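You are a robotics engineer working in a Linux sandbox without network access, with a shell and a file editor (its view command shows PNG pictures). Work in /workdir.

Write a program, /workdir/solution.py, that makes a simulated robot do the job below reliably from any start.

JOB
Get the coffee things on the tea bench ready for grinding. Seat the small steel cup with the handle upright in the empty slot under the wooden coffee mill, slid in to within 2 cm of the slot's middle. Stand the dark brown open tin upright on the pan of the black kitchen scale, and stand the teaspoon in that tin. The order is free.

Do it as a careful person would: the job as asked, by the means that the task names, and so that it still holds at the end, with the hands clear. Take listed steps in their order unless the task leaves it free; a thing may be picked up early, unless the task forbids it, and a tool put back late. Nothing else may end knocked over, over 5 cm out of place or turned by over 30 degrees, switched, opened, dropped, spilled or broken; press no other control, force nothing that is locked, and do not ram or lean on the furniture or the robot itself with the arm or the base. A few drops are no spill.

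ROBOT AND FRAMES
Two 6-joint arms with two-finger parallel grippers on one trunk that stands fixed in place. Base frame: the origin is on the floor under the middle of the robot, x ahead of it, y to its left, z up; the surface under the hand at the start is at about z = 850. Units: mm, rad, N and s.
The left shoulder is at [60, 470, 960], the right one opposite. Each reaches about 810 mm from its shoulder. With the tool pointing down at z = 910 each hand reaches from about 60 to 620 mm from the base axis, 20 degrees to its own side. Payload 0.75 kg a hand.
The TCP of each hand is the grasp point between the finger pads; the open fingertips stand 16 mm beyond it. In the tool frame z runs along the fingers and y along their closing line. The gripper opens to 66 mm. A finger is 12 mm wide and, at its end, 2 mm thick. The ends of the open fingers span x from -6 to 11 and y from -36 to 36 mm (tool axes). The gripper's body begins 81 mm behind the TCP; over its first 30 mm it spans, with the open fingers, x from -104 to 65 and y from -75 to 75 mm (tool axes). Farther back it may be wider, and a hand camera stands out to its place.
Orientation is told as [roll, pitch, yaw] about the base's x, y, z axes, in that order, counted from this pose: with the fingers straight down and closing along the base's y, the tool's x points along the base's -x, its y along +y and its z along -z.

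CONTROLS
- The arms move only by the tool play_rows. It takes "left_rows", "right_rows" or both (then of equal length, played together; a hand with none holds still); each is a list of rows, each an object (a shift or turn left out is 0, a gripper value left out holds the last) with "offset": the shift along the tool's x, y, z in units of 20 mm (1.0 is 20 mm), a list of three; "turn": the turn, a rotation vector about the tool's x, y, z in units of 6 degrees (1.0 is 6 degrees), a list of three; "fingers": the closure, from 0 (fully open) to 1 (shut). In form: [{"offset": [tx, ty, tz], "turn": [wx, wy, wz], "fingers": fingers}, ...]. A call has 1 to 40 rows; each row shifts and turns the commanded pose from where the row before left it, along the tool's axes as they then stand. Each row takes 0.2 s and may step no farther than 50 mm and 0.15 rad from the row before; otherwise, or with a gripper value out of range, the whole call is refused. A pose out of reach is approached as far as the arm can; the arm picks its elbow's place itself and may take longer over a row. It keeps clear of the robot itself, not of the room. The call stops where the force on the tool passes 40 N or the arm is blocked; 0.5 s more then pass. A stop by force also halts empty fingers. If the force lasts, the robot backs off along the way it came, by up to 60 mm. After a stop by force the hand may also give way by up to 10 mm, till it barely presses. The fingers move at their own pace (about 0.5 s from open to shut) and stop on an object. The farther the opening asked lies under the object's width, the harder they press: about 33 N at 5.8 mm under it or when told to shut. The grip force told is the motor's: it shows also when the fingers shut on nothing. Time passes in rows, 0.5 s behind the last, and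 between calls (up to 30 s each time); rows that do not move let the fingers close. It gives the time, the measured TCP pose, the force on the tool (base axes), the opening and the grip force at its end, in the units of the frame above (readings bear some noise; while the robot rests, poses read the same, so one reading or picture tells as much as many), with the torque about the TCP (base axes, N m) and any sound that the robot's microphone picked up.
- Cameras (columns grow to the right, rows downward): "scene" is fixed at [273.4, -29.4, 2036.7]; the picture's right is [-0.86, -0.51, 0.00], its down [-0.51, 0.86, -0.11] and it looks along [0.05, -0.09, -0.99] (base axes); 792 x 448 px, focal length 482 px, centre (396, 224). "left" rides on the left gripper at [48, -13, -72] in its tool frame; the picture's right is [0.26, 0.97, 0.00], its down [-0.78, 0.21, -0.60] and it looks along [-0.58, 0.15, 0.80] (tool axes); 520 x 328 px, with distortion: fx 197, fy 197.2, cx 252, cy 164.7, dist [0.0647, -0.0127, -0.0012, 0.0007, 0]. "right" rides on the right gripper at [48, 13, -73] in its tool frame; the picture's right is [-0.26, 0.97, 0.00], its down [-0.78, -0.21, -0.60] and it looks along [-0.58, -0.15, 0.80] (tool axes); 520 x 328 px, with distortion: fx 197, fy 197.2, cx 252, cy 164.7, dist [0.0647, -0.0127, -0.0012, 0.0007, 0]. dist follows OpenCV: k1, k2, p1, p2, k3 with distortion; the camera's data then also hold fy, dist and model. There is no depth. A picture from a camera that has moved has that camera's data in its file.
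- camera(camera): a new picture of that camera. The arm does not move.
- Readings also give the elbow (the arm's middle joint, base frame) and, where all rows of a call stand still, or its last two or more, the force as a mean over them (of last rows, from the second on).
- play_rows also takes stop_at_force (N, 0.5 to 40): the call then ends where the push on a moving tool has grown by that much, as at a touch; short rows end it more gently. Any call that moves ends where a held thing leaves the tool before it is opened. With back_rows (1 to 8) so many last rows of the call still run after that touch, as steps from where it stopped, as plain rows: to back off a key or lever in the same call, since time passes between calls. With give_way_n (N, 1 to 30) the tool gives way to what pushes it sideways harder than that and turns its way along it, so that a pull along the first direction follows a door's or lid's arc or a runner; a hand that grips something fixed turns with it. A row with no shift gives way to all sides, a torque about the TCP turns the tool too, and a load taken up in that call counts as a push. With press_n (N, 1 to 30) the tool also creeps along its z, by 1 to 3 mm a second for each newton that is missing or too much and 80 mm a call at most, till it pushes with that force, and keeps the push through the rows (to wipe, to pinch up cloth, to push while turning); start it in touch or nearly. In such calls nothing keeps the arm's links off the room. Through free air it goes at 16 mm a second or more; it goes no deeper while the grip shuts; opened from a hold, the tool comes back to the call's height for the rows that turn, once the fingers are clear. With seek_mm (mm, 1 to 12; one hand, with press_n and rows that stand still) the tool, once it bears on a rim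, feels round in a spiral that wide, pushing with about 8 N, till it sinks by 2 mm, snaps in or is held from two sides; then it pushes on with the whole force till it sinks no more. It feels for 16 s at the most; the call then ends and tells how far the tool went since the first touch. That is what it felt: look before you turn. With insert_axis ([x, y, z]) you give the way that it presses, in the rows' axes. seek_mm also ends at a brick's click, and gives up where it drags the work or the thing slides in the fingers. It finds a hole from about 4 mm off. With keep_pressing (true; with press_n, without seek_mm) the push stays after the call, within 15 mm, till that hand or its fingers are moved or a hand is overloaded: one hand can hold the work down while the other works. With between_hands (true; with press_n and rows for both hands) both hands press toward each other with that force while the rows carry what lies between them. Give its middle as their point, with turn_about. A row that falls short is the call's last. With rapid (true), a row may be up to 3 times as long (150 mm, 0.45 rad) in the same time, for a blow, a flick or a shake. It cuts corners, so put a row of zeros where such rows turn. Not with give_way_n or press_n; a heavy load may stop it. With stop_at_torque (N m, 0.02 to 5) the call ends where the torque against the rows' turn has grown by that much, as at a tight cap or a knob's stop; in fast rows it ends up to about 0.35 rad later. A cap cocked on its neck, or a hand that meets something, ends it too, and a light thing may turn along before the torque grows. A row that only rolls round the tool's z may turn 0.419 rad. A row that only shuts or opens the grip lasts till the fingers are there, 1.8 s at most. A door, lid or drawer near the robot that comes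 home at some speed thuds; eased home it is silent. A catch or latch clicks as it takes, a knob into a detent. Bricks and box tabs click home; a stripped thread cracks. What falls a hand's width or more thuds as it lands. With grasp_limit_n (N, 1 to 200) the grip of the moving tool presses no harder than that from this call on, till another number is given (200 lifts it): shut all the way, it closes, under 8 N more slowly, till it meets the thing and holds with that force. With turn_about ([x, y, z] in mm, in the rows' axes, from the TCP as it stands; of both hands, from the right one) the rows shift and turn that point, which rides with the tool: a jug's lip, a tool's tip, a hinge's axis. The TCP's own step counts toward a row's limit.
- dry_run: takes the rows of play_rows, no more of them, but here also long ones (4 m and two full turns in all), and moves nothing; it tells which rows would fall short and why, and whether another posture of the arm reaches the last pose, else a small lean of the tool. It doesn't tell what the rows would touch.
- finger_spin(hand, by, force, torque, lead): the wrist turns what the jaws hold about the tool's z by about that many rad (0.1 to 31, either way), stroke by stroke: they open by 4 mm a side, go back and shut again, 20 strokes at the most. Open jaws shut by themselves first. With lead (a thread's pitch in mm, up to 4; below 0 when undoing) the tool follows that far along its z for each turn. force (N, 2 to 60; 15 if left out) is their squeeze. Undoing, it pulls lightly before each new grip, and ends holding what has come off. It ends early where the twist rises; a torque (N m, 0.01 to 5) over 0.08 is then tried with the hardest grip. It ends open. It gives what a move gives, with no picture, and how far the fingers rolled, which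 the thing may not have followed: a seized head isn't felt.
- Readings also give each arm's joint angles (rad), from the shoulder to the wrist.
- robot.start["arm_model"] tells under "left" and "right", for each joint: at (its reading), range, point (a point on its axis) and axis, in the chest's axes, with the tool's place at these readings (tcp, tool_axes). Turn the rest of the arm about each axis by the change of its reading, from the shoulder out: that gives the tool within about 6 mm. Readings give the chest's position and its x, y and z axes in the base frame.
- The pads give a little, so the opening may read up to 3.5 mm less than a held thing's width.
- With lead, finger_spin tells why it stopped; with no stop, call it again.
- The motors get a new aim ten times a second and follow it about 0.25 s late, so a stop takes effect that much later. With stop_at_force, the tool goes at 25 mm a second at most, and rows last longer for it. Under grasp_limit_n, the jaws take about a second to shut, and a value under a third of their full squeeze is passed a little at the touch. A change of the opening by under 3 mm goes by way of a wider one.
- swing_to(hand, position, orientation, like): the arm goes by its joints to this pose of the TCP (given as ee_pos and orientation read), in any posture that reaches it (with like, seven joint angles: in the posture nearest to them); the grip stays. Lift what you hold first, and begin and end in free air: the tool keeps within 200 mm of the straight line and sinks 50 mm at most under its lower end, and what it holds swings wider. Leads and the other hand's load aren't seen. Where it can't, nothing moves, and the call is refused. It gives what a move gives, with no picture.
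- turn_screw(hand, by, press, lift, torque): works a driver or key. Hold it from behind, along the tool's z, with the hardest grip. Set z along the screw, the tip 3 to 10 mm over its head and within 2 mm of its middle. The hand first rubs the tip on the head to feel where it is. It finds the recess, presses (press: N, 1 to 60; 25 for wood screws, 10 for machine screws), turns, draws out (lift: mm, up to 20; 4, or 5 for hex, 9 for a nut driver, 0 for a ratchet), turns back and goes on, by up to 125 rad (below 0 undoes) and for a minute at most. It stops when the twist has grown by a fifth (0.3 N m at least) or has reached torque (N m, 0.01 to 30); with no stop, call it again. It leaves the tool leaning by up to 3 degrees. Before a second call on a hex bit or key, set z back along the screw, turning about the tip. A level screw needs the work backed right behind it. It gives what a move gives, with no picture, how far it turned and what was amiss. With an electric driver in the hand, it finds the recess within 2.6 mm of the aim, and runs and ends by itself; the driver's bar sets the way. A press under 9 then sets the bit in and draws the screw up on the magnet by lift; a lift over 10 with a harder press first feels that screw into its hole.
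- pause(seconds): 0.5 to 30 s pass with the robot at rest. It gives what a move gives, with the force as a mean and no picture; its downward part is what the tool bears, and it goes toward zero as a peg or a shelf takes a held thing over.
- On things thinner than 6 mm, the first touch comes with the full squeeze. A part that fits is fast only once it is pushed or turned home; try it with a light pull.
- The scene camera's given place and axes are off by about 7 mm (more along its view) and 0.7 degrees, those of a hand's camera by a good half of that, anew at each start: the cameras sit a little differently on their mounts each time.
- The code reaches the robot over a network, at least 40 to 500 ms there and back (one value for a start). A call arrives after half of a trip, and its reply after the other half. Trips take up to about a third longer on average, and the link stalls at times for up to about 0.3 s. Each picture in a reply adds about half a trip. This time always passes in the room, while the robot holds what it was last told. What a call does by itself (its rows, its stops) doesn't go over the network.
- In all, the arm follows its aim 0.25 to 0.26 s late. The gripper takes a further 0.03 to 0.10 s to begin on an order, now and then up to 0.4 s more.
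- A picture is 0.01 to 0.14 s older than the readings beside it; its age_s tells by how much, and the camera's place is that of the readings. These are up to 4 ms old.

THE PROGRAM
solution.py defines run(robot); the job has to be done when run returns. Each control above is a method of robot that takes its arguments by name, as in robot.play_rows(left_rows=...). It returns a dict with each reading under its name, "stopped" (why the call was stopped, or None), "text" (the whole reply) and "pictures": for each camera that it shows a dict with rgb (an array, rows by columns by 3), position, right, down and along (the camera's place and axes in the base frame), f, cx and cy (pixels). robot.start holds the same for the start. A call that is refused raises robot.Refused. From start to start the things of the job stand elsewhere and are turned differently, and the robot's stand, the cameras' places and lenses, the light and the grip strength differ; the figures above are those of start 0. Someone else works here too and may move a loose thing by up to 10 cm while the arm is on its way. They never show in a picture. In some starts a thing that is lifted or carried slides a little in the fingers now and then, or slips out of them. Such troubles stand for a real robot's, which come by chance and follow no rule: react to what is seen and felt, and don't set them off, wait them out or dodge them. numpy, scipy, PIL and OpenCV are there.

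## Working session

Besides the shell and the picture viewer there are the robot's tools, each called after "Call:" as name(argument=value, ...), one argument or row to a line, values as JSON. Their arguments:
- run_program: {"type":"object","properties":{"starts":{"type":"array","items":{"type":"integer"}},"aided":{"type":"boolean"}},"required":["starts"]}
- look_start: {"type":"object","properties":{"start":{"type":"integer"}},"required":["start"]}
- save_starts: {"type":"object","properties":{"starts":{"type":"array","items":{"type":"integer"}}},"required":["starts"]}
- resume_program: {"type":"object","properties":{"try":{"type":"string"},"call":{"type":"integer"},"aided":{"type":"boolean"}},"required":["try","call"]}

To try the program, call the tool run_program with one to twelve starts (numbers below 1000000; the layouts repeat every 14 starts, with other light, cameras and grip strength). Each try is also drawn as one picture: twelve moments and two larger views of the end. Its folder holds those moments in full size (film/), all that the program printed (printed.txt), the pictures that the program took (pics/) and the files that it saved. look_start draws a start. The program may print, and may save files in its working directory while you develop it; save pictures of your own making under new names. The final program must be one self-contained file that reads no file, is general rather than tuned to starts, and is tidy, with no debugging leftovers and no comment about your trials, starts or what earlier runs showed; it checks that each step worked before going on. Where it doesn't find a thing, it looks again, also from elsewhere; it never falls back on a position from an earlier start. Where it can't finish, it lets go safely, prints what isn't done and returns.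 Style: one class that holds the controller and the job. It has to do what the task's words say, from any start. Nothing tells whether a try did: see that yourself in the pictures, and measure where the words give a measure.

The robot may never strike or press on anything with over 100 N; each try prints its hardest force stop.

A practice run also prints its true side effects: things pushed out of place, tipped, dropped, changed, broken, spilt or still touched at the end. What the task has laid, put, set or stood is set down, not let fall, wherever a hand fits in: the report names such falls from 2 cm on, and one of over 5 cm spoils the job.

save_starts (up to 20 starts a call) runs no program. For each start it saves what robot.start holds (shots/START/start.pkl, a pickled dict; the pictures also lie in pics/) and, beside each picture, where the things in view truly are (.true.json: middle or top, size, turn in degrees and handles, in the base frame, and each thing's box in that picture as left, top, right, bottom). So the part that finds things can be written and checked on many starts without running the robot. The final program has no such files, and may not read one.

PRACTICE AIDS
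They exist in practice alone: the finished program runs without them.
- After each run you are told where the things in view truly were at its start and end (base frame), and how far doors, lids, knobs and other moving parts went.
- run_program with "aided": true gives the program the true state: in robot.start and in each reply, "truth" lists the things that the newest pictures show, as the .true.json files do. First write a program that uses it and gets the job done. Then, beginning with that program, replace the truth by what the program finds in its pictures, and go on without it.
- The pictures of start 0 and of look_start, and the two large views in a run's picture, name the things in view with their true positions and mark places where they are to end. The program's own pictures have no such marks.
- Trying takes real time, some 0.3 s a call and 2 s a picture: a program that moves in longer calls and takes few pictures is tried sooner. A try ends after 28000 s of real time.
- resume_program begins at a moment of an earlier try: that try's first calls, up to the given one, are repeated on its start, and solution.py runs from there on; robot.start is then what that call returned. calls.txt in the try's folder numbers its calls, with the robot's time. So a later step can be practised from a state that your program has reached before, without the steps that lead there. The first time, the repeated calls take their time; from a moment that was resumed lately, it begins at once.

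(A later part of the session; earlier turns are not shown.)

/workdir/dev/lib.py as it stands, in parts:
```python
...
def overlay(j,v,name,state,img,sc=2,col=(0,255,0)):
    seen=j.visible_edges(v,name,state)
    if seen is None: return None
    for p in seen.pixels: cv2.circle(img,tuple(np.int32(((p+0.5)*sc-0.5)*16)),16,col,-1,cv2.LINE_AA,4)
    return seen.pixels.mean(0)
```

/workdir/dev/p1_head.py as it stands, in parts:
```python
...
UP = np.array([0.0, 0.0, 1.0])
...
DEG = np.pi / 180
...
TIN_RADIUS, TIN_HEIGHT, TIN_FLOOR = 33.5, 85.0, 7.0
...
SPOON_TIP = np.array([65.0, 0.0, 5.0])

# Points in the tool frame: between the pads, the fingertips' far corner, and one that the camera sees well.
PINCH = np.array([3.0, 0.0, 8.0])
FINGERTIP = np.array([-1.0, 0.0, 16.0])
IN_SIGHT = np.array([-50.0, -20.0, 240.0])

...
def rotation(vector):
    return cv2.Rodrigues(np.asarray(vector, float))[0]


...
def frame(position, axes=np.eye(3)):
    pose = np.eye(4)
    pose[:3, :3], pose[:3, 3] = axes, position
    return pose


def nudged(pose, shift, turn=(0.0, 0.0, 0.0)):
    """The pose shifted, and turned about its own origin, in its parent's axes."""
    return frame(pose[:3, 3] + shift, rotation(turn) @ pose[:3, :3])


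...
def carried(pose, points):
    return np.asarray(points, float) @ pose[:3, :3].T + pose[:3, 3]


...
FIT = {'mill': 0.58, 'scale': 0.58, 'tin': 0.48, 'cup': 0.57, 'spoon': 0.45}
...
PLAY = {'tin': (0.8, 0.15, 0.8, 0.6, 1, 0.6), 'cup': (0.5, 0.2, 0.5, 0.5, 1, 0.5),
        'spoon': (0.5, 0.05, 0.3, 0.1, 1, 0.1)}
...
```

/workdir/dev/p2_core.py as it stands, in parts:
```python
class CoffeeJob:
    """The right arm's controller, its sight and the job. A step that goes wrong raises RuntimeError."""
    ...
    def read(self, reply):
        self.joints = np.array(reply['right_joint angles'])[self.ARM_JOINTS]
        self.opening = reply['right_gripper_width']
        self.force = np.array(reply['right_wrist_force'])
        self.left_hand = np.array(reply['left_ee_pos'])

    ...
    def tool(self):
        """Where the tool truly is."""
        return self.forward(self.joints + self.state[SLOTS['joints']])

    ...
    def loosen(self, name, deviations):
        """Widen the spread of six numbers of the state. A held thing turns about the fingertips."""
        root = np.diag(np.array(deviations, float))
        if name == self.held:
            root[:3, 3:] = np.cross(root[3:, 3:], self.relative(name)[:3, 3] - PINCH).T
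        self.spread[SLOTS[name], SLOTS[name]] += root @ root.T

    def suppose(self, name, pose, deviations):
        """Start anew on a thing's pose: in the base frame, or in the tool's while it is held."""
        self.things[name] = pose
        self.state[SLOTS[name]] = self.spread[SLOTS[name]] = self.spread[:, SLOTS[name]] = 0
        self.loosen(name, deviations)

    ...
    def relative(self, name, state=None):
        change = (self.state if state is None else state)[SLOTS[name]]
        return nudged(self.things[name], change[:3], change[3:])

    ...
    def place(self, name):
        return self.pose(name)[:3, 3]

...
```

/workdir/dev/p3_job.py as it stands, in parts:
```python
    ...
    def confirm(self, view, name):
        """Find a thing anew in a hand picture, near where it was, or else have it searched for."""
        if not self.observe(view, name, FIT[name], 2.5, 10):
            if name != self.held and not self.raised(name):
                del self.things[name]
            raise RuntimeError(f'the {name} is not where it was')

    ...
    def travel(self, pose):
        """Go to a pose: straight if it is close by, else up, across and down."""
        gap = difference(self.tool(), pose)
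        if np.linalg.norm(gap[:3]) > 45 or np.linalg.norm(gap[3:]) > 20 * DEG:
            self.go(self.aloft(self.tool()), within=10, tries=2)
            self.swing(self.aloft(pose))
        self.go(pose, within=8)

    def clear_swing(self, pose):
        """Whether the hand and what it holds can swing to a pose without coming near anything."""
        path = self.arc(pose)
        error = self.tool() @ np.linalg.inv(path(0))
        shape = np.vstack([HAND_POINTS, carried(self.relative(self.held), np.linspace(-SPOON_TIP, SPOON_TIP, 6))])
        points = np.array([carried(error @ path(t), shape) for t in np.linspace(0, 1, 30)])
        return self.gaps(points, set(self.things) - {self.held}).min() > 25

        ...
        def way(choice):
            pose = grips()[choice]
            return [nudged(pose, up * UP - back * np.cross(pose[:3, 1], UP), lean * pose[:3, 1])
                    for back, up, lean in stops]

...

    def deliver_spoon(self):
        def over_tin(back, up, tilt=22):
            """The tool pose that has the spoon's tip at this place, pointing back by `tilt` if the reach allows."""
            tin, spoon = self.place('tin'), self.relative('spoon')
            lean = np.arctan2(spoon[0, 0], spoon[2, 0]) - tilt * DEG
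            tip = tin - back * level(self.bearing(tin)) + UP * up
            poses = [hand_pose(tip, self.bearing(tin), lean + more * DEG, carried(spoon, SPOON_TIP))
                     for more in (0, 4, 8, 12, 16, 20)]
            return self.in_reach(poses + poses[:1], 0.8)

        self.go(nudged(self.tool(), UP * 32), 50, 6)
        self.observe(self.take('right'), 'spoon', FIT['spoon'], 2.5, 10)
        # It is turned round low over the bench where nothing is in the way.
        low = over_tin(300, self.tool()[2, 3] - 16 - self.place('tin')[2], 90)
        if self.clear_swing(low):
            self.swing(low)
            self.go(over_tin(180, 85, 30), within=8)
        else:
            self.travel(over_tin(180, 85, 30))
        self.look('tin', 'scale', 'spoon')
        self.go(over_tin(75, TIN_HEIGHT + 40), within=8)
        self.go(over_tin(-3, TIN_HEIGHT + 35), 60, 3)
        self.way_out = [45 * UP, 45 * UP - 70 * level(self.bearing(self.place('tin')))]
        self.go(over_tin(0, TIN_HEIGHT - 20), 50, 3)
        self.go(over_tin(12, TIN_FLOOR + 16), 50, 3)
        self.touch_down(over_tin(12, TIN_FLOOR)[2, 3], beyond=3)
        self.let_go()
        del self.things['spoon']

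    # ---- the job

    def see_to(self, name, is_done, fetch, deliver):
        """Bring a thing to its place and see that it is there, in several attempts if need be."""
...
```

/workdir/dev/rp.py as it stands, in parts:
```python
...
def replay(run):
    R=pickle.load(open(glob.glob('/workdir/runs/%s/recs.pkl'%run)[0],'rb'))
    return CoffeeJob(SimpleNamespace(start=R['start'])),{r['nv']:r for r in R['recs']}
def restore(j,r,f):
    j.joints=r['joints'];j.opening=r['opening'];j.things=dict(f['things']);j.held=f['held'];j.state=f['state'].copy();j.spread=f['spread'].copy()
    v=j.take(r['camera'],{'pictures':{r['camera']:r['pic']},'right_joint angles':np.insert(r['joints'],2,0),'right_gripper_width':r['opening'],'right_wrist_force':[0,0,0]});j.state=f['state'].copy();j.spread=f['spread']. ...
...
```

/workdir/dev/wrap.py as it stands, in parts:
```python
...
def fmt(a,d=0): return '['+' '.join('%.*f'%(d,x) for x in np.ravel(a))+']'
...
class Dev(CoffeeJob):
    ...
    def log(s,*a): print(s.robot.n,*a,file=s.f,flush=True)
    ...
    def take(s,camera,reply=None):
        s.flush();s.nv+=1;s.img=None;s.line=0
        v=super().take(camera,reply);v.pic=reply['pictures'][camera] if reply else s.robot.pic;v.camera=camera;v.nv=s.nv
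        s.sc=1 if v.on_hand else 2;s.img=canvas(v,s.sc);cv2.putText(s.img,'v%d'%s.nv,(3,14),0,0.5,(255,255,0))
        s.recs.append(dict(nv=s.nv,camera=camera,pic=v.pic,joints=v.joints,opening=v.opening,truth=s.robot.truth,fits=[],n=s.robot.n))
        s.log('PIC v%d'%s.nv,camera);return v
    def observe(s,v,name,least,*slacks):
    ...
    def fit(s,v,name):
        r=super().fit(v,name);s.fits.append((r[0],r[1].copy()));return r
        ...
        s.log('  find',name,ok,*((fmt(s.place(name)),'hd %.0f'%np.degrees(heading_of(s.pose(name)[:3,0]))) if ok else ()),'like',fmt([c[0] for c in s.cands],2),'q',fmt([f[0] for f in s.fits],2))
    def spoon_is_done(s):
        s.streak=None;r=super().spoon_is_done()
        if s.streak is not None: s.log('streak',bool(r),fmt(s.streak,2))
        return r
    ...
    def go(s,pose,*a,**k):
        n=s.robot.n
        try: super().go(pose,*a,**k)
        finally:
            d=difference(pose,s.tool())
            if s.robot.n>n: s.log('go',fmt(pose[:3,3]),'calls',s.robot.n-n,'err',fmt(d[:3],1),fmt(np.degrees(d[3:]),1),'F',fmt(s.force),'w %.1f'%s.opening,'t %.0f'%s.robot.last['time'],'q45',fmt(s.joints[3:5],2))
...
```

View /tmp/a.png

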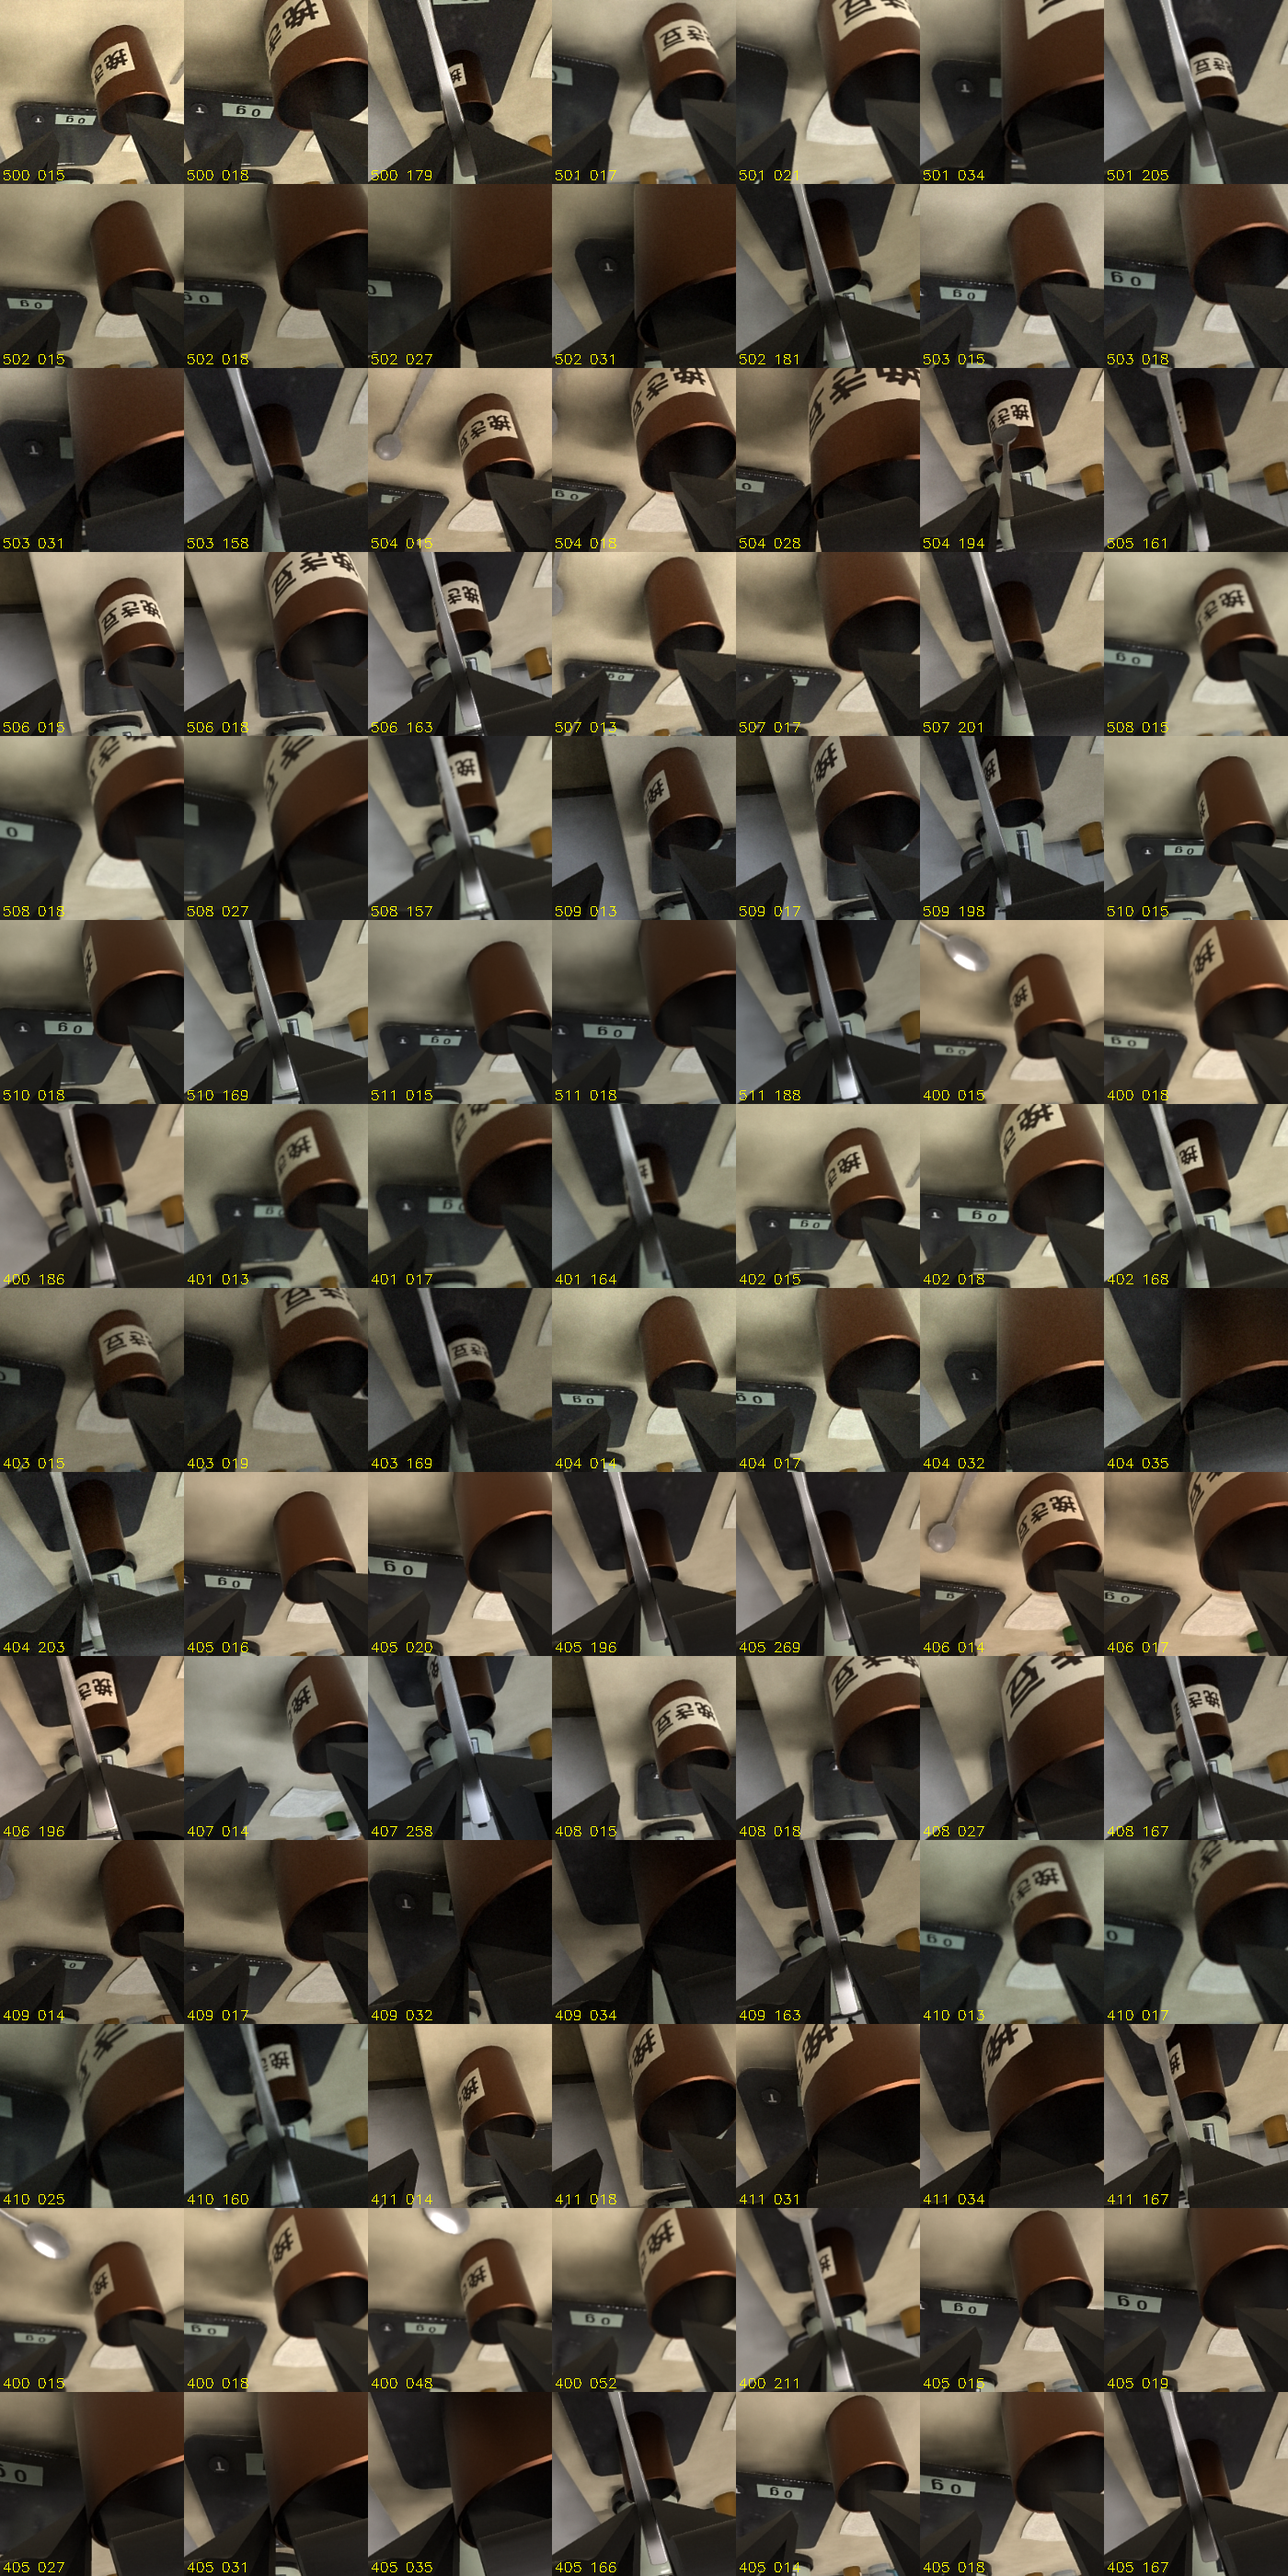

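```bash
cd /workdir; grep -h "see spoon held" runs/04[0-4]*/dev.txt runs/03[0-9]*/dev.txt 2>/dev/null | cut -c1-110 | tail -50; ls runs/*/recs.pkl | wc -l; ls -d runs/*/recs.pkl | cut -d/ -f2 | cut -d_ -f1 | uniq -c | tail -12; cat dev/lib.py; ls dev
```

```text
134   see spoon held q 0.80 OK slack 2 moved 1.0 at [557 -366 1002] hd -172 tilt 61.4 dq [0.1 0.3 0.4 -4.1 -1.
142   see spoon held q 0.83 OK slack 2.5 moved 1.7 at [386 -246 880] hd 81 tilt 1.8 dq [-1.4 -0.3 -0.1 -1.4 -1
147   see spoon held q 0.82 OK slack 2 moved 1.2 at [550 -367 1004] hd -171 tilt 58.8 dq [-1.4 -0.1 0.1 -0.8 -
135   see spoon held q 0.81 OK slack 2.5 moved 0.5 at [425 -366 881] hd 73 tilt 1.0 dq [0.3 0.5 -1.1 -5.4 0.0 
140   see spoon held q 0.75 OK slack 2 moved 0.2 at [545 -367 1002] hd -171 tilt 60.0 dq [0.3 0.7 -0.4 -4.8 -0
131   see spoon held q 0.76 OK slack 2.5 moved 2.0 at [341 -372 881] hd -10 tilt 2.1 dq [-1.7 -0.2 -0.4 1.0 0.
135   see spoon held q 0.77 OK slack 2 moved 0.2 at [556 -362 1003] hd -169 tilt 60.1 dq [-1.7 0.2 -0.3 1.3 0.
180   see spoon held q 0.74 OK slack 10 moved 8.7 at [418 -208 874] hd -174 tilt 10.3 dq [-0.8 0.5 0.3 -3.4 -1
185   see spoon held q 0.73 OK slack 2 moved 1.2 at [497 -369 1010] hd -172 tilt 59.7 dq [-1.2 0.2 0.8 -2.6 -1
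128   see spoon held q 0.71 OK slack 2.5 moved 0.2 at [336 -256 883] hd -169 tilt 0.2 dq [-1.6 -0.3 0.1 0.1 0.
133   see spoon held q 0.73 OK slack 2 moved 2.7 at [550 -369 1001] hd -172 tilt 62.4 dq [-1.9 0.4 -0.1 0.7 0.
160   see spoon held q 0.73 OK slack 2.5 moved 4.7 at [355 -297 879] hd 131 tilt 3.0 dq [-0.8 -0.1 0.3 -2.5 1.
165   see spoon held q 0.71 OK slack 2 moved 0.6 at [540 -401 1007] hd -174 tilt 61.9 dq [-0.8 0.0 0.2 -2.1 1.
137   see spoon held q 0.74 OK slack 2.5 moved 2.9 at [473 -418 882] hd -18 tilt 2.3 dq [-0.7 -0.5 0.2 0.9 0.7
142   see spoon held q 0.80 OK slack 2 moved 0.5 at [539 -357 1003] hd -167 tilt 61.4 dq [-0.8 -0.2 0.8 1.1 -0
131   see spoon held q 0.72 OK slack 2.5 moved 1.6 at [389 -335 881] hd -16 tilt 1.6 dq [-1.4 -0.8 0.5 1.3 0.2
136   see spoon held q 0.74 OK slack 2 moved 0.3 at [505 -362 1003] hd -168 tilt 60.8 dq [-1.4 -0.6 0.8 1.5 -0
144   see spoon held q 0.72 OK slack 2.5 moved 4.6 at [347 -392 879] hd -20 tilt 2.7 dq [-0.6 0.6 1.1 2.6 -3.0
149   see spoon held q 0.63 OK slack 2 moved 2.3 at [565 -354 1019] hd -171 tilt 64.4 dq [-0.9 -0.3 0.5 3.2 -4
134   see spoon held q 0.77 OK slack 2.5 moved 2.7 at [340 -389 879] hd 80 tilt 2.2 dq [0.1 -0.1 -0.1 -1.8 -1.
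139   see spoon held q 0.74 OK slack 2 moved 0.3 at [505 -355 1007] hd -168 tilt 60.8 dq [0.3 0.1 -0.3 -1.4 -1
175   see spoon held q 0.74 OK slack 2.5 moved 1.4 at [422 -359 881] hd 73 tilt 1.8 dq [1.7 0.1 -0.8 -5.5 -0.3
180   see spoon held q 0.78 OK slack 2 moved 0.9 at [549 -359 999] hd -173 tilt 60.6 dq [1.5 0.3 0.0 -4.8 -1.1
134   see spoon held q 0.70 OK slack 2.5 moved 2.4 at [475 -410 883] hd -17 tilt 1.5 dq [-0.5 -0.5 -0.0 0.8 0.
139   see spoon held q 0.77 OK slack 2 moved 1.6 at [551 -350 999] hd -167 tilt 59.2 dq [-0.3 -0.2 0.4 1.1 0.1
171   see spoon held q 0.60 OK slack 10 moved 2.6 at [347 -217 881] hd 4 tilt 1.0 dq [-1.0 1.0 -0.0 1.5 0.3 -1
175   see spoon held q 0.73 OK slack 2 moved 2.2 at [558 -354 1013] hd -168 tilt 64.0 dq [-1.2 0.6 -0.4 1.7 -0
145   see spoon held q 0.70 OK slack 10 moved 3.7 at [337 -255 879] hd -169 tilt 2.4 dq [-1.6 -0.3 0.5 0.2 -0.
150   see spoon held q 0.77 OK slack 2 moved 1.5 at [553 -366 1001] hd -172 tilt 61.3 dq [-1.8 0.1 0.6 0.9 0.0
133   see spoon held q 0.72 OK slack 10 moved 10.0 at [470 -404 875] hd -16 tilt 11.5 dq [-0.4 -0.4 -0.2 0.9 0
138   see spoon held q 0.57 no slack 2 moved 2.6 at [550 -350 1001] hd -163 tilt 59.4 dq [-0.2 0.1 -0.2 0.9 0.
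130   see spoon held q 0.80 OK slack 2.5 moved 2.6 at [341 -392 879] hd 80 tilt 2.0 dq [-0.7 -0.0 -0.2 -1.7 -1
135   see spoon held q 0.75 OK slack 2 moved 0.7 at [514 -359 1007] hd -168 tilt 60.4 dq [-0.4 0.3 -0.4 -1.3 -
319   see spoon held q 0.71 OK slack 2.5 moved 2.5 at [472 -410 881] hd -17 tilt 2.1 dq [-0.1 -0.2 -0.2 0.9 1.
324   see spoon held q 0.75 OK slack 2 moved 0.7 at [555 -354 1004] hd -168 tilt 62.8 dq [-0.1 0.1 0.2 1.1 0.1
137   see spoon held q 0.71 OK slack 2.5 moved 1.4 at [356 -312 882] hd 133 tilt 0.8 dq [-0.2 -0.1 -0.1 -4.9 -
142   see spoon held q 0.78 OK slack 2 moved 1.0 at [546 -366 1003] hd -170 tilt 62.4 dq [-0.0 0.2 0.1 -4.3 -0
128   see spoon held q 0.69 OK slack 10 moved 4.3 at [406 -209 879] hd -175 tilt 2.2 dq [-0.3 0.4 1.4 -4.0 -0.
175   see spoon held q 0.73 OK slack 2.5 moved 3.0 at [426 -235 880] hd 178 tilt 1.5 dq [-0.5 0.7 1.3 -3.6 -1.
178   see spoon held q 0.73 OK slack 2 moved 0.6 at [504 -371 1018] hd -168 tilt 61.4 dq [-0.2 0.6 0.4 -3.8 -1
134   see spoon held q 0.73 OK slack 2.5 moved 2.3 at [472 -407 881] hd -18 tilt 2.8 dq [-0.1 -0.5 0.2 0.9 0.5
139   see spoon held q 0.79 OK slack 2 moved 1.3 at [553 -353 1002] hd -168 tilt 59.5 dq [-0.1 0.1 0.4 1.2 -0.
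176   see spoon held q 0.75 OK slack 10 moved 8.0 at [468 -406 875] hd -16 tilt 9.3 dq [-0.2 -0.4 0.1 0.9 0.7 
181   see spoon held q 0.72 OK slack 2 moved 1.3 at [551 -351 1003] hd -165 tilt 62.5 dq [-0.1 -0.2 0.6 1.0 -0
171   see spoon held q 0.75 OK slack 2.5 moved 3.0 at [385 -343 879] hd -18 tilt 2.8 dq [-1.9 0.5 -0.1 2.4 0.4
176   see spoon held q 0.74 OK slack 2 moved 3.9 at [508 -361 1010] hd -167 tilt 65.5 dq [-1.8 0.2 0.0 2.4 -0.
166   see spoon held q 0.77 OK slack 2.5 moved 1.9 at [363 -393 882] hd -19 tilt 1.8 dq [-1.4 0.1 -0.6 2.5 -2.
171   see spoon held q 0.76 OK slack 2 moved 0.2 at [561 -360 1008] hd -168 tilt 60.9 dq [-1.6 0.2 -0.6 2.7 -2
133   see spoon held q 0.80 OK slack 2.5 moved 1.6 at [349 -393 880] hd 81 tilt 1.4 dq [-0.3 0.2 -0.6 -1.6 -2.
138   see spoon held q 0.73 OK slack 2 moved 0.7 at [506 -361 1003] hd -170 tilt 59.8 dq [-0.4 0.4 -0.1 -0.9 -
96
     10 025
      1 026
      1 027
     10 028
     12 029
      2 030
      3 032
      4 033
      1 040
     12 041
      2 043
      3 044
import sys,time,glob,pickle,os
sys.path.insert(0,'/workdir/dev')
_src=''.join(open('/workdir/dev/'+f).read()+'\n' for f in('p1_head.py','p2_core.py','p3_job.py') if os.path.exists('/workdir/dev/'+f))
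exec(compile(_src,'sol','exec'))
import vis
from ex import truth
np.set_printoptions(linewidth=200,suppress=True,precision=2)
SH=sorted(int(f.split('/')[3]) for f in glob.glob('/workdir/shots/*/start.pkl'))
def truths(st):
    pan=np.array(truth(st,'kitchen scale pan')['top'])
    return dict(scale=pan-[18,0,18],mill=pan+[-223,390,-18],tin=np.array(truth(st,'ground coffee tin')['centre']),cup=np.add(truth(st,'grounds cup')['centre'],[10,0,0]),spoon=np.array(truth(st,'teaspoon')['centre']))
def canvas(v,sc=2,gam=0.7):
    return cv2.resize(np.uint8(255*(v.rgb/255)**gam),None,fx=sc,fy=sc,interpolation=cv2.INTER_CUBIC)
def overlay(j,v,name,state,img,sc=2,col=(0,255,0)):
    seen=j.visible_edges(v,name,state)
    if seen is None: return None
    for p in seen.pixels: cv2.circle(img,tuple(np.int32(((p+0.5)*sc-0.5)*16)),16,col,-1,cv2.LINE_AA,4)
    return seen.pixels.mean(0)
__pycache__
build.sh
calf.py
calo.py
ex.py
fingers.pkl
kin.py
lib.py
m.py
mont.py
objs.pkl
old
p1_head.py
p2_core.py
p3_job.py
plan.py
rep.py
rp.py
t1.py
t10.py
t11.py
t12.py
t13.py
t14.py
t15.py
t16.py
t17.py
t18.py
t19.py
t2.py
t20.py
t21.py
t22.py
t23.py
t24.py
t25.py
t26.py
t27.py
t28.py
t29.py
t3.py
t30.py
t31.py
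t32.py
t33.py
t34.py
t4.py
t40.py
t41.py
t5.py
t6.py
t7.py
t8.py
t9.py
tr.py
track.py
truthend.py
vis.py
wrap.py
```

```bash
cd /workdir/dev; cat rp.py | head -40; python3 - <<'E'
import re
s=open('p3_job.py').read()
old=s[s.index("        self.go(nudged(self.tool(), UP * 32), 50, 6)\n"):s.index("        self.way_out = [45 * UP, 45")]
new='''        self.go(nudged(self.tool(), UP * 32), 50, 6)
        self.follow_spoon(self.take('right'))
        # It is turned round low over the bench where nothing is in the way.
        low = over_tin(300, self.tool()[2, 3] - 16 - self.place('tin')[2], 90)
        if self.clear_swing(low):
            self.swing(low)
            self.go(over_tin(180, 85, 30), within=8)
        else:
            self.travel(over_tin(180, 85, 30))
        view = self.take('right')
        self.follow_spoon(view)
        self.confirm(view, 'tin')
        if 'scale' in self.things:
            self.observe(view, 'scale', 0.62, 2)
        self.go(over_tin(75, TIN_HEIGHT + 40), within=8)
        for _ in range(3):
            self.go(over_tin(-3, TIN_HEIGHT + 35), 60, 3)
            if self.follow_spoon(self.take('right')) < 8:
                break
        else:
            raise RuntimeError('the spoon does not stay in place')
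'''
s=s.replace(old,new)
s=s.replace('''    def deliver_spoon(self):
''','''    def follow_spoon(self, view):
        """Find the held spoon anew, however far it has swung between the pads. Gives how far its tip was off."""
        before, known, fits = self.relative('spoon'), (self.state, self.spread), []
        for swing in (0, 12, 24, 36, 48, 60, 72, -12, -24):
            self.state, self.spread = (values.copy() for values in known)
            if swing:
                swung = frame(SPOON_PIVOT, rotation([0, -swing * DEG, 0])) @ frame(-SPOON_PIVOT) @ before
                self.suppose('spoon', swung, [2, 0.7, 2, 2 * DEG, 2 * DEG, 1.5 * DEG])
            self.loosen('spoon', np.array(PLAY['spoon']) * [1, 1, 1, DEG, DEG, DEG] * (5 if swing else 2.5))
            quality, state, spread = self.fit(view, 'spoon')
            fits.append((quality - 0.04 * bool(swing), self.things['spoon'], state, spread))
            if fits[0][0] > 0.7:
                break
        quality, self.things['spoon'], self.state, self.spread = max(fits, key=lambda fit: fit[0])
        if quality < FIT['spoon']:
            raise RuntimeError('the spoon cannot be made out in the fingers')
        return np.linalg.norm(carried(self.relative('spoon'), SPOON_TIP) - carried(before, SPOON_TIP))

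    def deliver_spoon(self):
''')
open('p3_job.py','w').write(s)
s=open('p1_head.py').read()
s=s.replace('''# Points in the tool frame: between the pads, the fingertips' far corner, and one that the camera sees well.
PINCH = np.array([3.0, 0.0, 8.0])
FINGERTIP = np.array([-1.0, 0.0, 16.0])
''','''# Points in the tool frame: between the pads, the fingertips' far corner, the one that a held spoon
# swings about, and one that the camera sees well.
PINCH = np.array([3.0, 0.0, 8.0])
FINGERTIP = np.array([-1.0, 0.0, 16.0])
SPOON_PIVOT = np.array([2.0, 0.0, 14.0])
''')
open('p1_head.py','w').write(s)
s=open('wrap.py').read()
s=s.replace('''    def spoon_is_done(s):''','''    def follow_spoon(s,v):
        pre=dict(name='spoon',least=0,slacks=(),things=dict(s.things),state=s.state.copy(),spread=s.spread.copy(),held=s.held);s.fits=[];r=-1
        try: r=super().follow_spoon(v);return r
        finally:
            q=max(f[0] for f in s.fits);s.recs[-1]['fits'].append(dict(pre,q=q,post=s.state.copy(),ok=r>=0))
            overlay(s,v,'spoon',s.state,s.img,s.sc,(0,255,0) if r>=0 else (255,0,0));s.line+=1
            cv2.putText(s.img,'spoon %.2f'%q,(3,14+14*s.line),0,0.45,(255,255,0));R=s.relative('spoon')
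            s.log('  follow v%d'%v.nv,'tip moved %.1f'%r,'angle %.0f'%np.degrees(np.arctan2(R[0,0],R[2,0])),'rel',fmt(R[:3,3],1),'w %.1f'%s.opening,'at',fmt(s.place('spoon')),fmt([f[0] for f in s.fits],2),'true',[t.get('centre') for t in (s.robot.truth or []) if isinstance(t,dict) and 'teaspoon'==t.get('name')])
    def spoon_is_done(s):''',1)
open('wrap.py','w').write(s)
E
cat ex.py | head -20
```

```text
from lib import *
def replay(run):
    R=pickle.load(open(glob.glob('/workdir/runs/%s/recs.pkl'%run)[0],'rb'))
    return CoffeeJob(SimpleNamespace(start=R['start'])),{r['nv']:r for r in R['recs']}
def restore(j,r,f):
    j.joints=r['joints'];j.opening=r['opening'];j.things=dict(f['things']);j.held=f['held'];j.state=f['state'].copy();j.spread=f['spread'].copy()
    v=j.take(r['camera'],{'pictures':{r['camera']:r['pic']},'right_joint angles':np.insert(r['joints'],2,0),'right_gripper_width':r['opening'],'right_wrist_force':[0,0,0]});j.state=f['state'].copy();j.spread=f['spread'].copy();return v
def refit(j,v,f,slacks=None):
    keep=j.fit;box=[]
    j.fit=lambda *a:(box.append(keep(*a)),box[-1])[1]
    j.observe(v,f['name'],9,*(slacks or f.get('slacks') or [f['slack']]));j.fit=keep;return max(box,key=lambda b:b[0])
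if __name__=='__main__':
    ims=[];sc=float(sys.argv[2])
    for a in sys.argv[3:]:
        run,nv,k,*box=a.split(':');j,R=replay(run);r=R[int(nv)];f=r['fits'][int(k)];v=restore(j,r,f)
        q,state,_=refit(j,v,f);img=canvas(v,sc);c=overlay(j,v,f['name'],state,img,sc);print(a,f['name'],'old %.2f new %.2f'%(f['q'],q))
        w,h=(np.array(eval(box[0])) if box else np.array([220,170]))*sc/2;c=np.array([260,100]) if c is None else c
        x,y=int(max(0,c[0]*sc-w)),int(max(0,c[1]*sc-h));ims.append(img[y:y+int(2*h),x:x+int(2*w)])
    vis.grid(ims,int(sys.argv[1]),'/tmp/a.png')
import numpy as np,pickle,time
from kin import *
class Ex:
    def __init__(s,robot):
        s.r=robot; s.last=robot.start; s.log=[robot.start]
        s.cmd={h:s.pose(h) for h in('left','right')}
    def pose(s,h): return np.array(s.last[h+'_ee_pos'],float),rpy(s.last[h+'_orientation'])
    def note(s,o,tag=''):
        o['tag']=tag; s.log.append(o)
        if 'right_ee_pos' in o: s.last=o
        return o
    def move(s,h,p,R=None,f=None,step=25,ang=0.12,frm='cmd',tag='',**kw):
        p0,R0_=s.cmd[h] if frm=='cmd' else s.pose(h)
        p=np.array(p,float); R=R0_ if R is None else R
        w=Rot.from_matrix(R0_.T@R).as_rotvec()
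        n=max(1,int(np.ceil(max(np.linalg.norm(p-p0)/step,np.linalg.norm(w)/ang))))
        rows=[];Rc=R0_
        for i in range(n):
            row={'offset':list(Rc.T@(p-p0)/n/20),'turn':list(w/n/np.radians(6))}
            if f is not None: row['fingers']=f
```

```bash
cd /workdir/dev; export OMP_NUM_THREADS=1 OPENBLAS_NUM_THREADS=1; nproc; cat > t42.py <<'E'
from rp import *
from multiprocessing import Pool
def ang(j): R=j.relative('spoon');return np.degrees(np.arctan2(R[0,0],R[2,0]))
def one(p):
    out=[]
    try: j,R=replay(p.split('/')[3])
    except Exception as e: return []
    for r in R.values():
        for f in r['fits']:
            if f['name']=='spoon' and f['held']=='spoon' and len(f['state'])==len(j.state):
                for pre in (0,):
                    v=restore(j,r,f);a0=ang(j);box=[];keep=CoffeeJob.fit
                    j.fit=lambda *a:(box.append(keep(j,*a)),box[-1])[1];t=time.time()
                    try: d=j.follow_spoon(v)
                    except RuntimeError: d=-1
                    del j.fit
                    out.append((max(b[0] for b in box),'%s v%d old %.2f angle %.0f->%.0f tip %.1f  %s %.1fs'%(p.split('/')[3],r['nv'],f['q'],a0,ang(j),d,np.array([b[0] for b in box]),time.time()-t),len(box)))
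    return out
with Pool(4) as P: res=sum(P.map(one,sorted(glob.glob('/workdir/runs/*/recs.pkl'))),[])
print(len(res),np.percentile([r[0] for r in res],[0,1,5,25,50]))
for r in res:
    if r[2]>1: print(r[1])
E
time python3 t42.py
```

```text
1
193 [0.56 0.62 0.69 0.72 0.75]
009_start2 v29 old 0.78 angle 70->78 tip 12.0  [0.66 0.72 0.68 0.59 0.51 0.49 0.57 0.77 0.67] 1.4s
010_start11 v28 old 0.56 angle 77->53 tip 36.9  [0.68 0.72 0.76 0.76 0.63 0.56 0.63 0.66 0.66] 1.6s
010_start4 v37 old 0.51 angle 76->59 tip 26.3  [0.66 0.71 0.73 0.73 0.48 0.5  0.49 0.68 0.61] 1.0s
010_start7 v34 old 0.54 angle 60->82 tip 35.1  [0.64 0.7  0.65 0.58 0.49 0.6  0.6  0.64 0.78] 1.0s
010_start9 v33 old 0.61 angle 77->56 tip 36.1  [0.63 0.67 0.69 0.63 0.61 0.51 0.53 0.65 0.55] 1.3s
012_start1 v28 old 0.70 angle 76->77 tip 2.0  [0.7  0.68 0.65 0.74 0.66 0.54 0.48 0.71 0.69] 0.8s
013_start10 v42 old 0.65 angle 78->45 tip 55.9  [0.52 0.63 0.63 0.7  0.66 0.66 0.61 0.5  0.54] 0.5s
013_start10 v49 old 0.71 angle 78->48 tip 49.7  [0.57 0.69 0.74 0.75 0.74 0.72 0.59 0.64 0.63] 0.5s
013_start3 v32 old 0.72 angle 78->42 tip 60.6  [0.66 0.75 0.78 0.8  0.82 0.75 0.4  0.64 0.53] 0.5s
013_start5 v32 old 0.63 angle 77->77 tip 1.2  [0.58 0.56 0.41 0.5  0.51 0.54 0.57 0.6  0.62] 1.0s
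013_start5 v33 old 0.53 angle 81->92 tip 17.5  [0.6  0.65 0.65 0.66 0.63 0.61 0.57 0.68 0.62] 1.0s
013_start6 v27 old 0.59 angle 78->60 tip 30.8  [0.59 0.62 0.68 0.6  0.66 0.57 0.42 0.67 0.65] 1.2s
015_start10 v28 old 0.70 angle 78->48 tip 50.0  [0.67 0.72 0.73 0.74 0.72 0.63 0.6  0.64 0.6 ] 1.2s
015_start10 v29 old 0.70 angle 66->46 tip 30.3  [0.65 0.78 0.72 0.78 0.69 0.53 0.51 0.65 0.7 ] 0.6s
016_start23 v28 old 0.62 angle 78->56 tip 36.7  [0.59 0.62 0.67 0.49 0.58 0.55 0.44 0.49 0.57] 1.2s
016_start23 v29 old 0.66 angle 66->55 tip 15.6  [0.68 0.72 0.76 0.56 0.67 0.7  0.71 0.72 0.67] 1.1s
016_start25 v23 old 0.70 angle 78->77 tip 2.9  [0.66 0.66 0.65 0.61 0.61 0.61 0.58 0.64 0.63] 1.6s
016_start28 v28 old 0.69 angle 78->49 tip 48.2  [0.7  0.74 0.73 0.75 0.66 0.67 0.46 0.66 0.63] 1.0s
016_start29 v28 old 0.74 angle 77->55 tip 37.1  [0.67 0.74 0.8  0.78 0.71 0.62 0.48 0.64 0.63] 0.9s
020_start25 v28 old 0.71 angle 79->61 tip 31.4  [0.64 0.71 0.68 0.62 0.57 0.61 0.54 0.62 0.6 ] 1.0s
024_start1 v35 old 0.68 angle 76->67 tip 14.1  [0.69 0.74 0.69 0.7  0.72 0.62 0.54 0.71 0.65] 1.0s
025_start31 v28 old 0.69 angle 77->64 tip 21.4  [0.69 0.74 0.73 0.69 0.62 0.51 0.53 0.69 0.63] 1.0s
025_start33 v28 old 0.69 angle 78->62 tip 28.3  [0.59 0.74 0.52 0.51 0.5  0.57 0.49 0.59 0.67] 1.1s
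025_start33 v29 old 0.52 angle 70->82 tip 19.0  [0.61 0.62 0.58 0.61 0.49 0.46 0.52 0.66 0.58] 0.8s
025_start34 v35 old 0.70 angle 78->62 tip 30.1  [0.6  0.7  0.62 0.65 0.7  0.4  0.45 0.65 0.67] 1.0s
025_start34 v36 old 0.69 angle 68->79 tip 18.4  [0.63 0.68 0.73 0.69 0.37 0.38 0.41 0.74 0.72] 1.0s
025_start37 v33 old 0.67 angle 78->63 tip 30.7  [0.56 0.62 0.59 0.55 0.53 0.51 0.48 0.59 0.6 ] 1.3s
025_start37 v34 old 0.48 angle 72->62 tip 13.4  [0.51 0.69 0.7  0.45 0.49 0.47 0.48 0.69 0.65] 1.1s
025_start38 v49 old 0.66 angle 78->48 tip 51.3  [0.66 0.69 0.76 0.77 0.76 0.71 0.65 0.65 0.59] 1.0s
026_start38 v34 old 0.74 angle 78->48 tip 49.9  [0.67 0.74 0.77 0.78 0.74 0.69 0.54 0.65 0.61] 1.0s
027_start201 v42 old 0.53 angle 78->79 tip 1.1  [0.53 0.56 0.5  0.52 0.52 0.54 0.53 0.54 0.55] 1.1s
027_start201 v43 old 0.63 angle 79->66 tip 20.9  [0.69 0.78 0.76 0.77 0.75 0.68 0.51 0.71 0.63] 1.0s
028_start202 v28 old 0.68 angle 78->77 tip 1.6  [0.68 0.68 0.62 0.62 0.62 0.38 0.38 0.63 0.64] 1.0s
028_start202 v35 old 0.63 angle 78->76 tip 3.2  [0.63 0.64 0.53 0.56 0.59 0.39 0.46 0.61 0.6 ] 0.6s
028_start206 v28 old 0.75 angle 78->46 tip 54.4  [0.7  0.73 0.75 0.69 0.77 0.67 0.61 0.64 0.65] 1.1s
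028_start208 v28 old 0.75 angle 78->76 tip 4.3  [0.69 0.69 0.64 0.64 0.59 0.65 0.62 0.66 0.64] 1.1s
029_start213 v34 old 0.72 angle 78->36 tip 71.0  [0.68 0.72 0.72 0.73 0.74 0.72 0.46 0.66 0.65] 1.1s
029_start213 v35 old 0.50 angle 65->53 tip 15.0  [0.48 0.75 0.76 0.67 0.43 0.45 0.47 0.71 0.65] 1.1s
029_start215 v28 old 0.72 angle 78->76 tip 5.1  [0.69 0.71 0.7  0.7  0.62 0.61 0.47 0.63 0.61] 1.0s
029_start221 v28 old 0.73 angle 79->76 tip 6.5  [0.7  0.73 0.71 0.69 0.71 0.61 0.56 0.65 0.66] 1.2s
029_start222 v28 old 0.68 angle 78->53 tip 44.7  [0.59 0.67 0.72 0.69 0.64 0.66 0.45 0.62 0.61] 1.0s
029_start222 v35 old 0.67 angle 78->77 tip 3.9  [0.67 0.69 0.66 0.65 0.65 0.57 0.43 0.7  0.68] 1.0s
029_start223 v39 old 0.70 angle 78->50 tip 45.9  [0.7  0.74 0.79 0.8  0.76 0.7  0.48 0.68 0.66] 0.9s
032_start220 v28 old 0.69 angle 78->76 tip 6.8  [0.69 0.71 0.68 0.6  0.57 0.53 0.54 0.69 0.64] 1.0s
033_start223 v38 old 0.75 angle 78->51 tip 45.0  [0.69 0.72 0.78 0.8  0.79 0.7  0.47 0.63 0.64] 1.0s
041_start313 v29 old 0.67 angle 77->65 tip 23.5  [0.67 0.73 0.58 0.56 0.53 0.56 0.57 0.61 0.62] 1.2s
041_start318 v38 old 0.74 angle 79->55 tip 41.0  [0.68 0.72 0.74 0.74 0.69 0.64 0.63 0.64 0.61] 1.0s
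041_start323 v31 old 0.63 angle 75->73 tip 4.3  [0.67 0.65 0.69 0.7  0.61 0.39 0.57 0.62 0.67] 0.7s
043_start400 v39 old 0.74 angle 77->84 tip 12.2  [0.58 0.74 0.64 0.64 0.61 0.58 0.37 0.78 0.74] 0.7s
044_start215 v35 old 0.60 angle 78->52 tip 45.7  [0.6  0.69 0.73 0.72 0.65 0.69 0.46 0.53 0.56] 0.5s
044_start405 v29 old 0.72 angle 78->45 tip 53.4  [0.64 0.71 0.72 0.76 0.78 0.71 0.42 0.63 0.59] 0.5s
044_start405 v30 old 0.57 angle 66->53 tip 17.0  [0.59 0.74 0.77 0.69 0.43 0.47 0.45 0.71 0.67] 0.5s
real	0m20.707s
user	0m36.739s
sys	0m1.627s
```

```bash
cd /workdir/dev; export OMP_NUM_THREADS=1 OPENBLAS_NUM_THREADS=1; cat > t43.py <<'E'
from rp import *
from multiprocessing import Pool
def ang(R): return np.degrees(np.arctan2(R[0,0],R[2,0]))
def one(p):
    out=[]
    try: j,R=replay(p.split('/')[3])
    except Exception as e: return []
    for r in R.values():
        for f in r['fits']:
            if f['name']=='spoon' and f['held']=='spoon' and len(f['state'])==len(j.state):
                t=[t for t in (r['truth'] or []) if 'teaspoon' in str(t.get('name',t))] if not isinstance(r['truth'],dict) else r['truth']
                out.append((p.split('/')[3],r['nv'],t))
    return out
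res=one('/workdir/runs/044_start405/recs.pkl')
for r in res: print(r)
E
python3 t43.py | cut -c1-1200; grep -n "def truth" -A8 ex.py
```

```text
('044_start405', 29, [{'name': 'teaspoon', 'centre': [476.0, -410.0, 883.0], 'size': [129.0, 24.0, 7.0], 'yaw': -18.0, 'tilt': 4, 'foot_top_z': [876.0, 891.0]}])
('044_start405', 30, [{'name': 'teaspoon', 'centre': [535.0, -354.0, 1003.0], 'size': [129.0, 24.0, 7.0], 'yaw': -168.0, 'tilt': 43, 'foot_top_z': [956.0, 1049.0]}])
31:def truth(o,name):
32-    for t in o['truth'] if isinstance(o['truth'],list) else o['truth']['things']:
33-        if t['name']==name: return t
```

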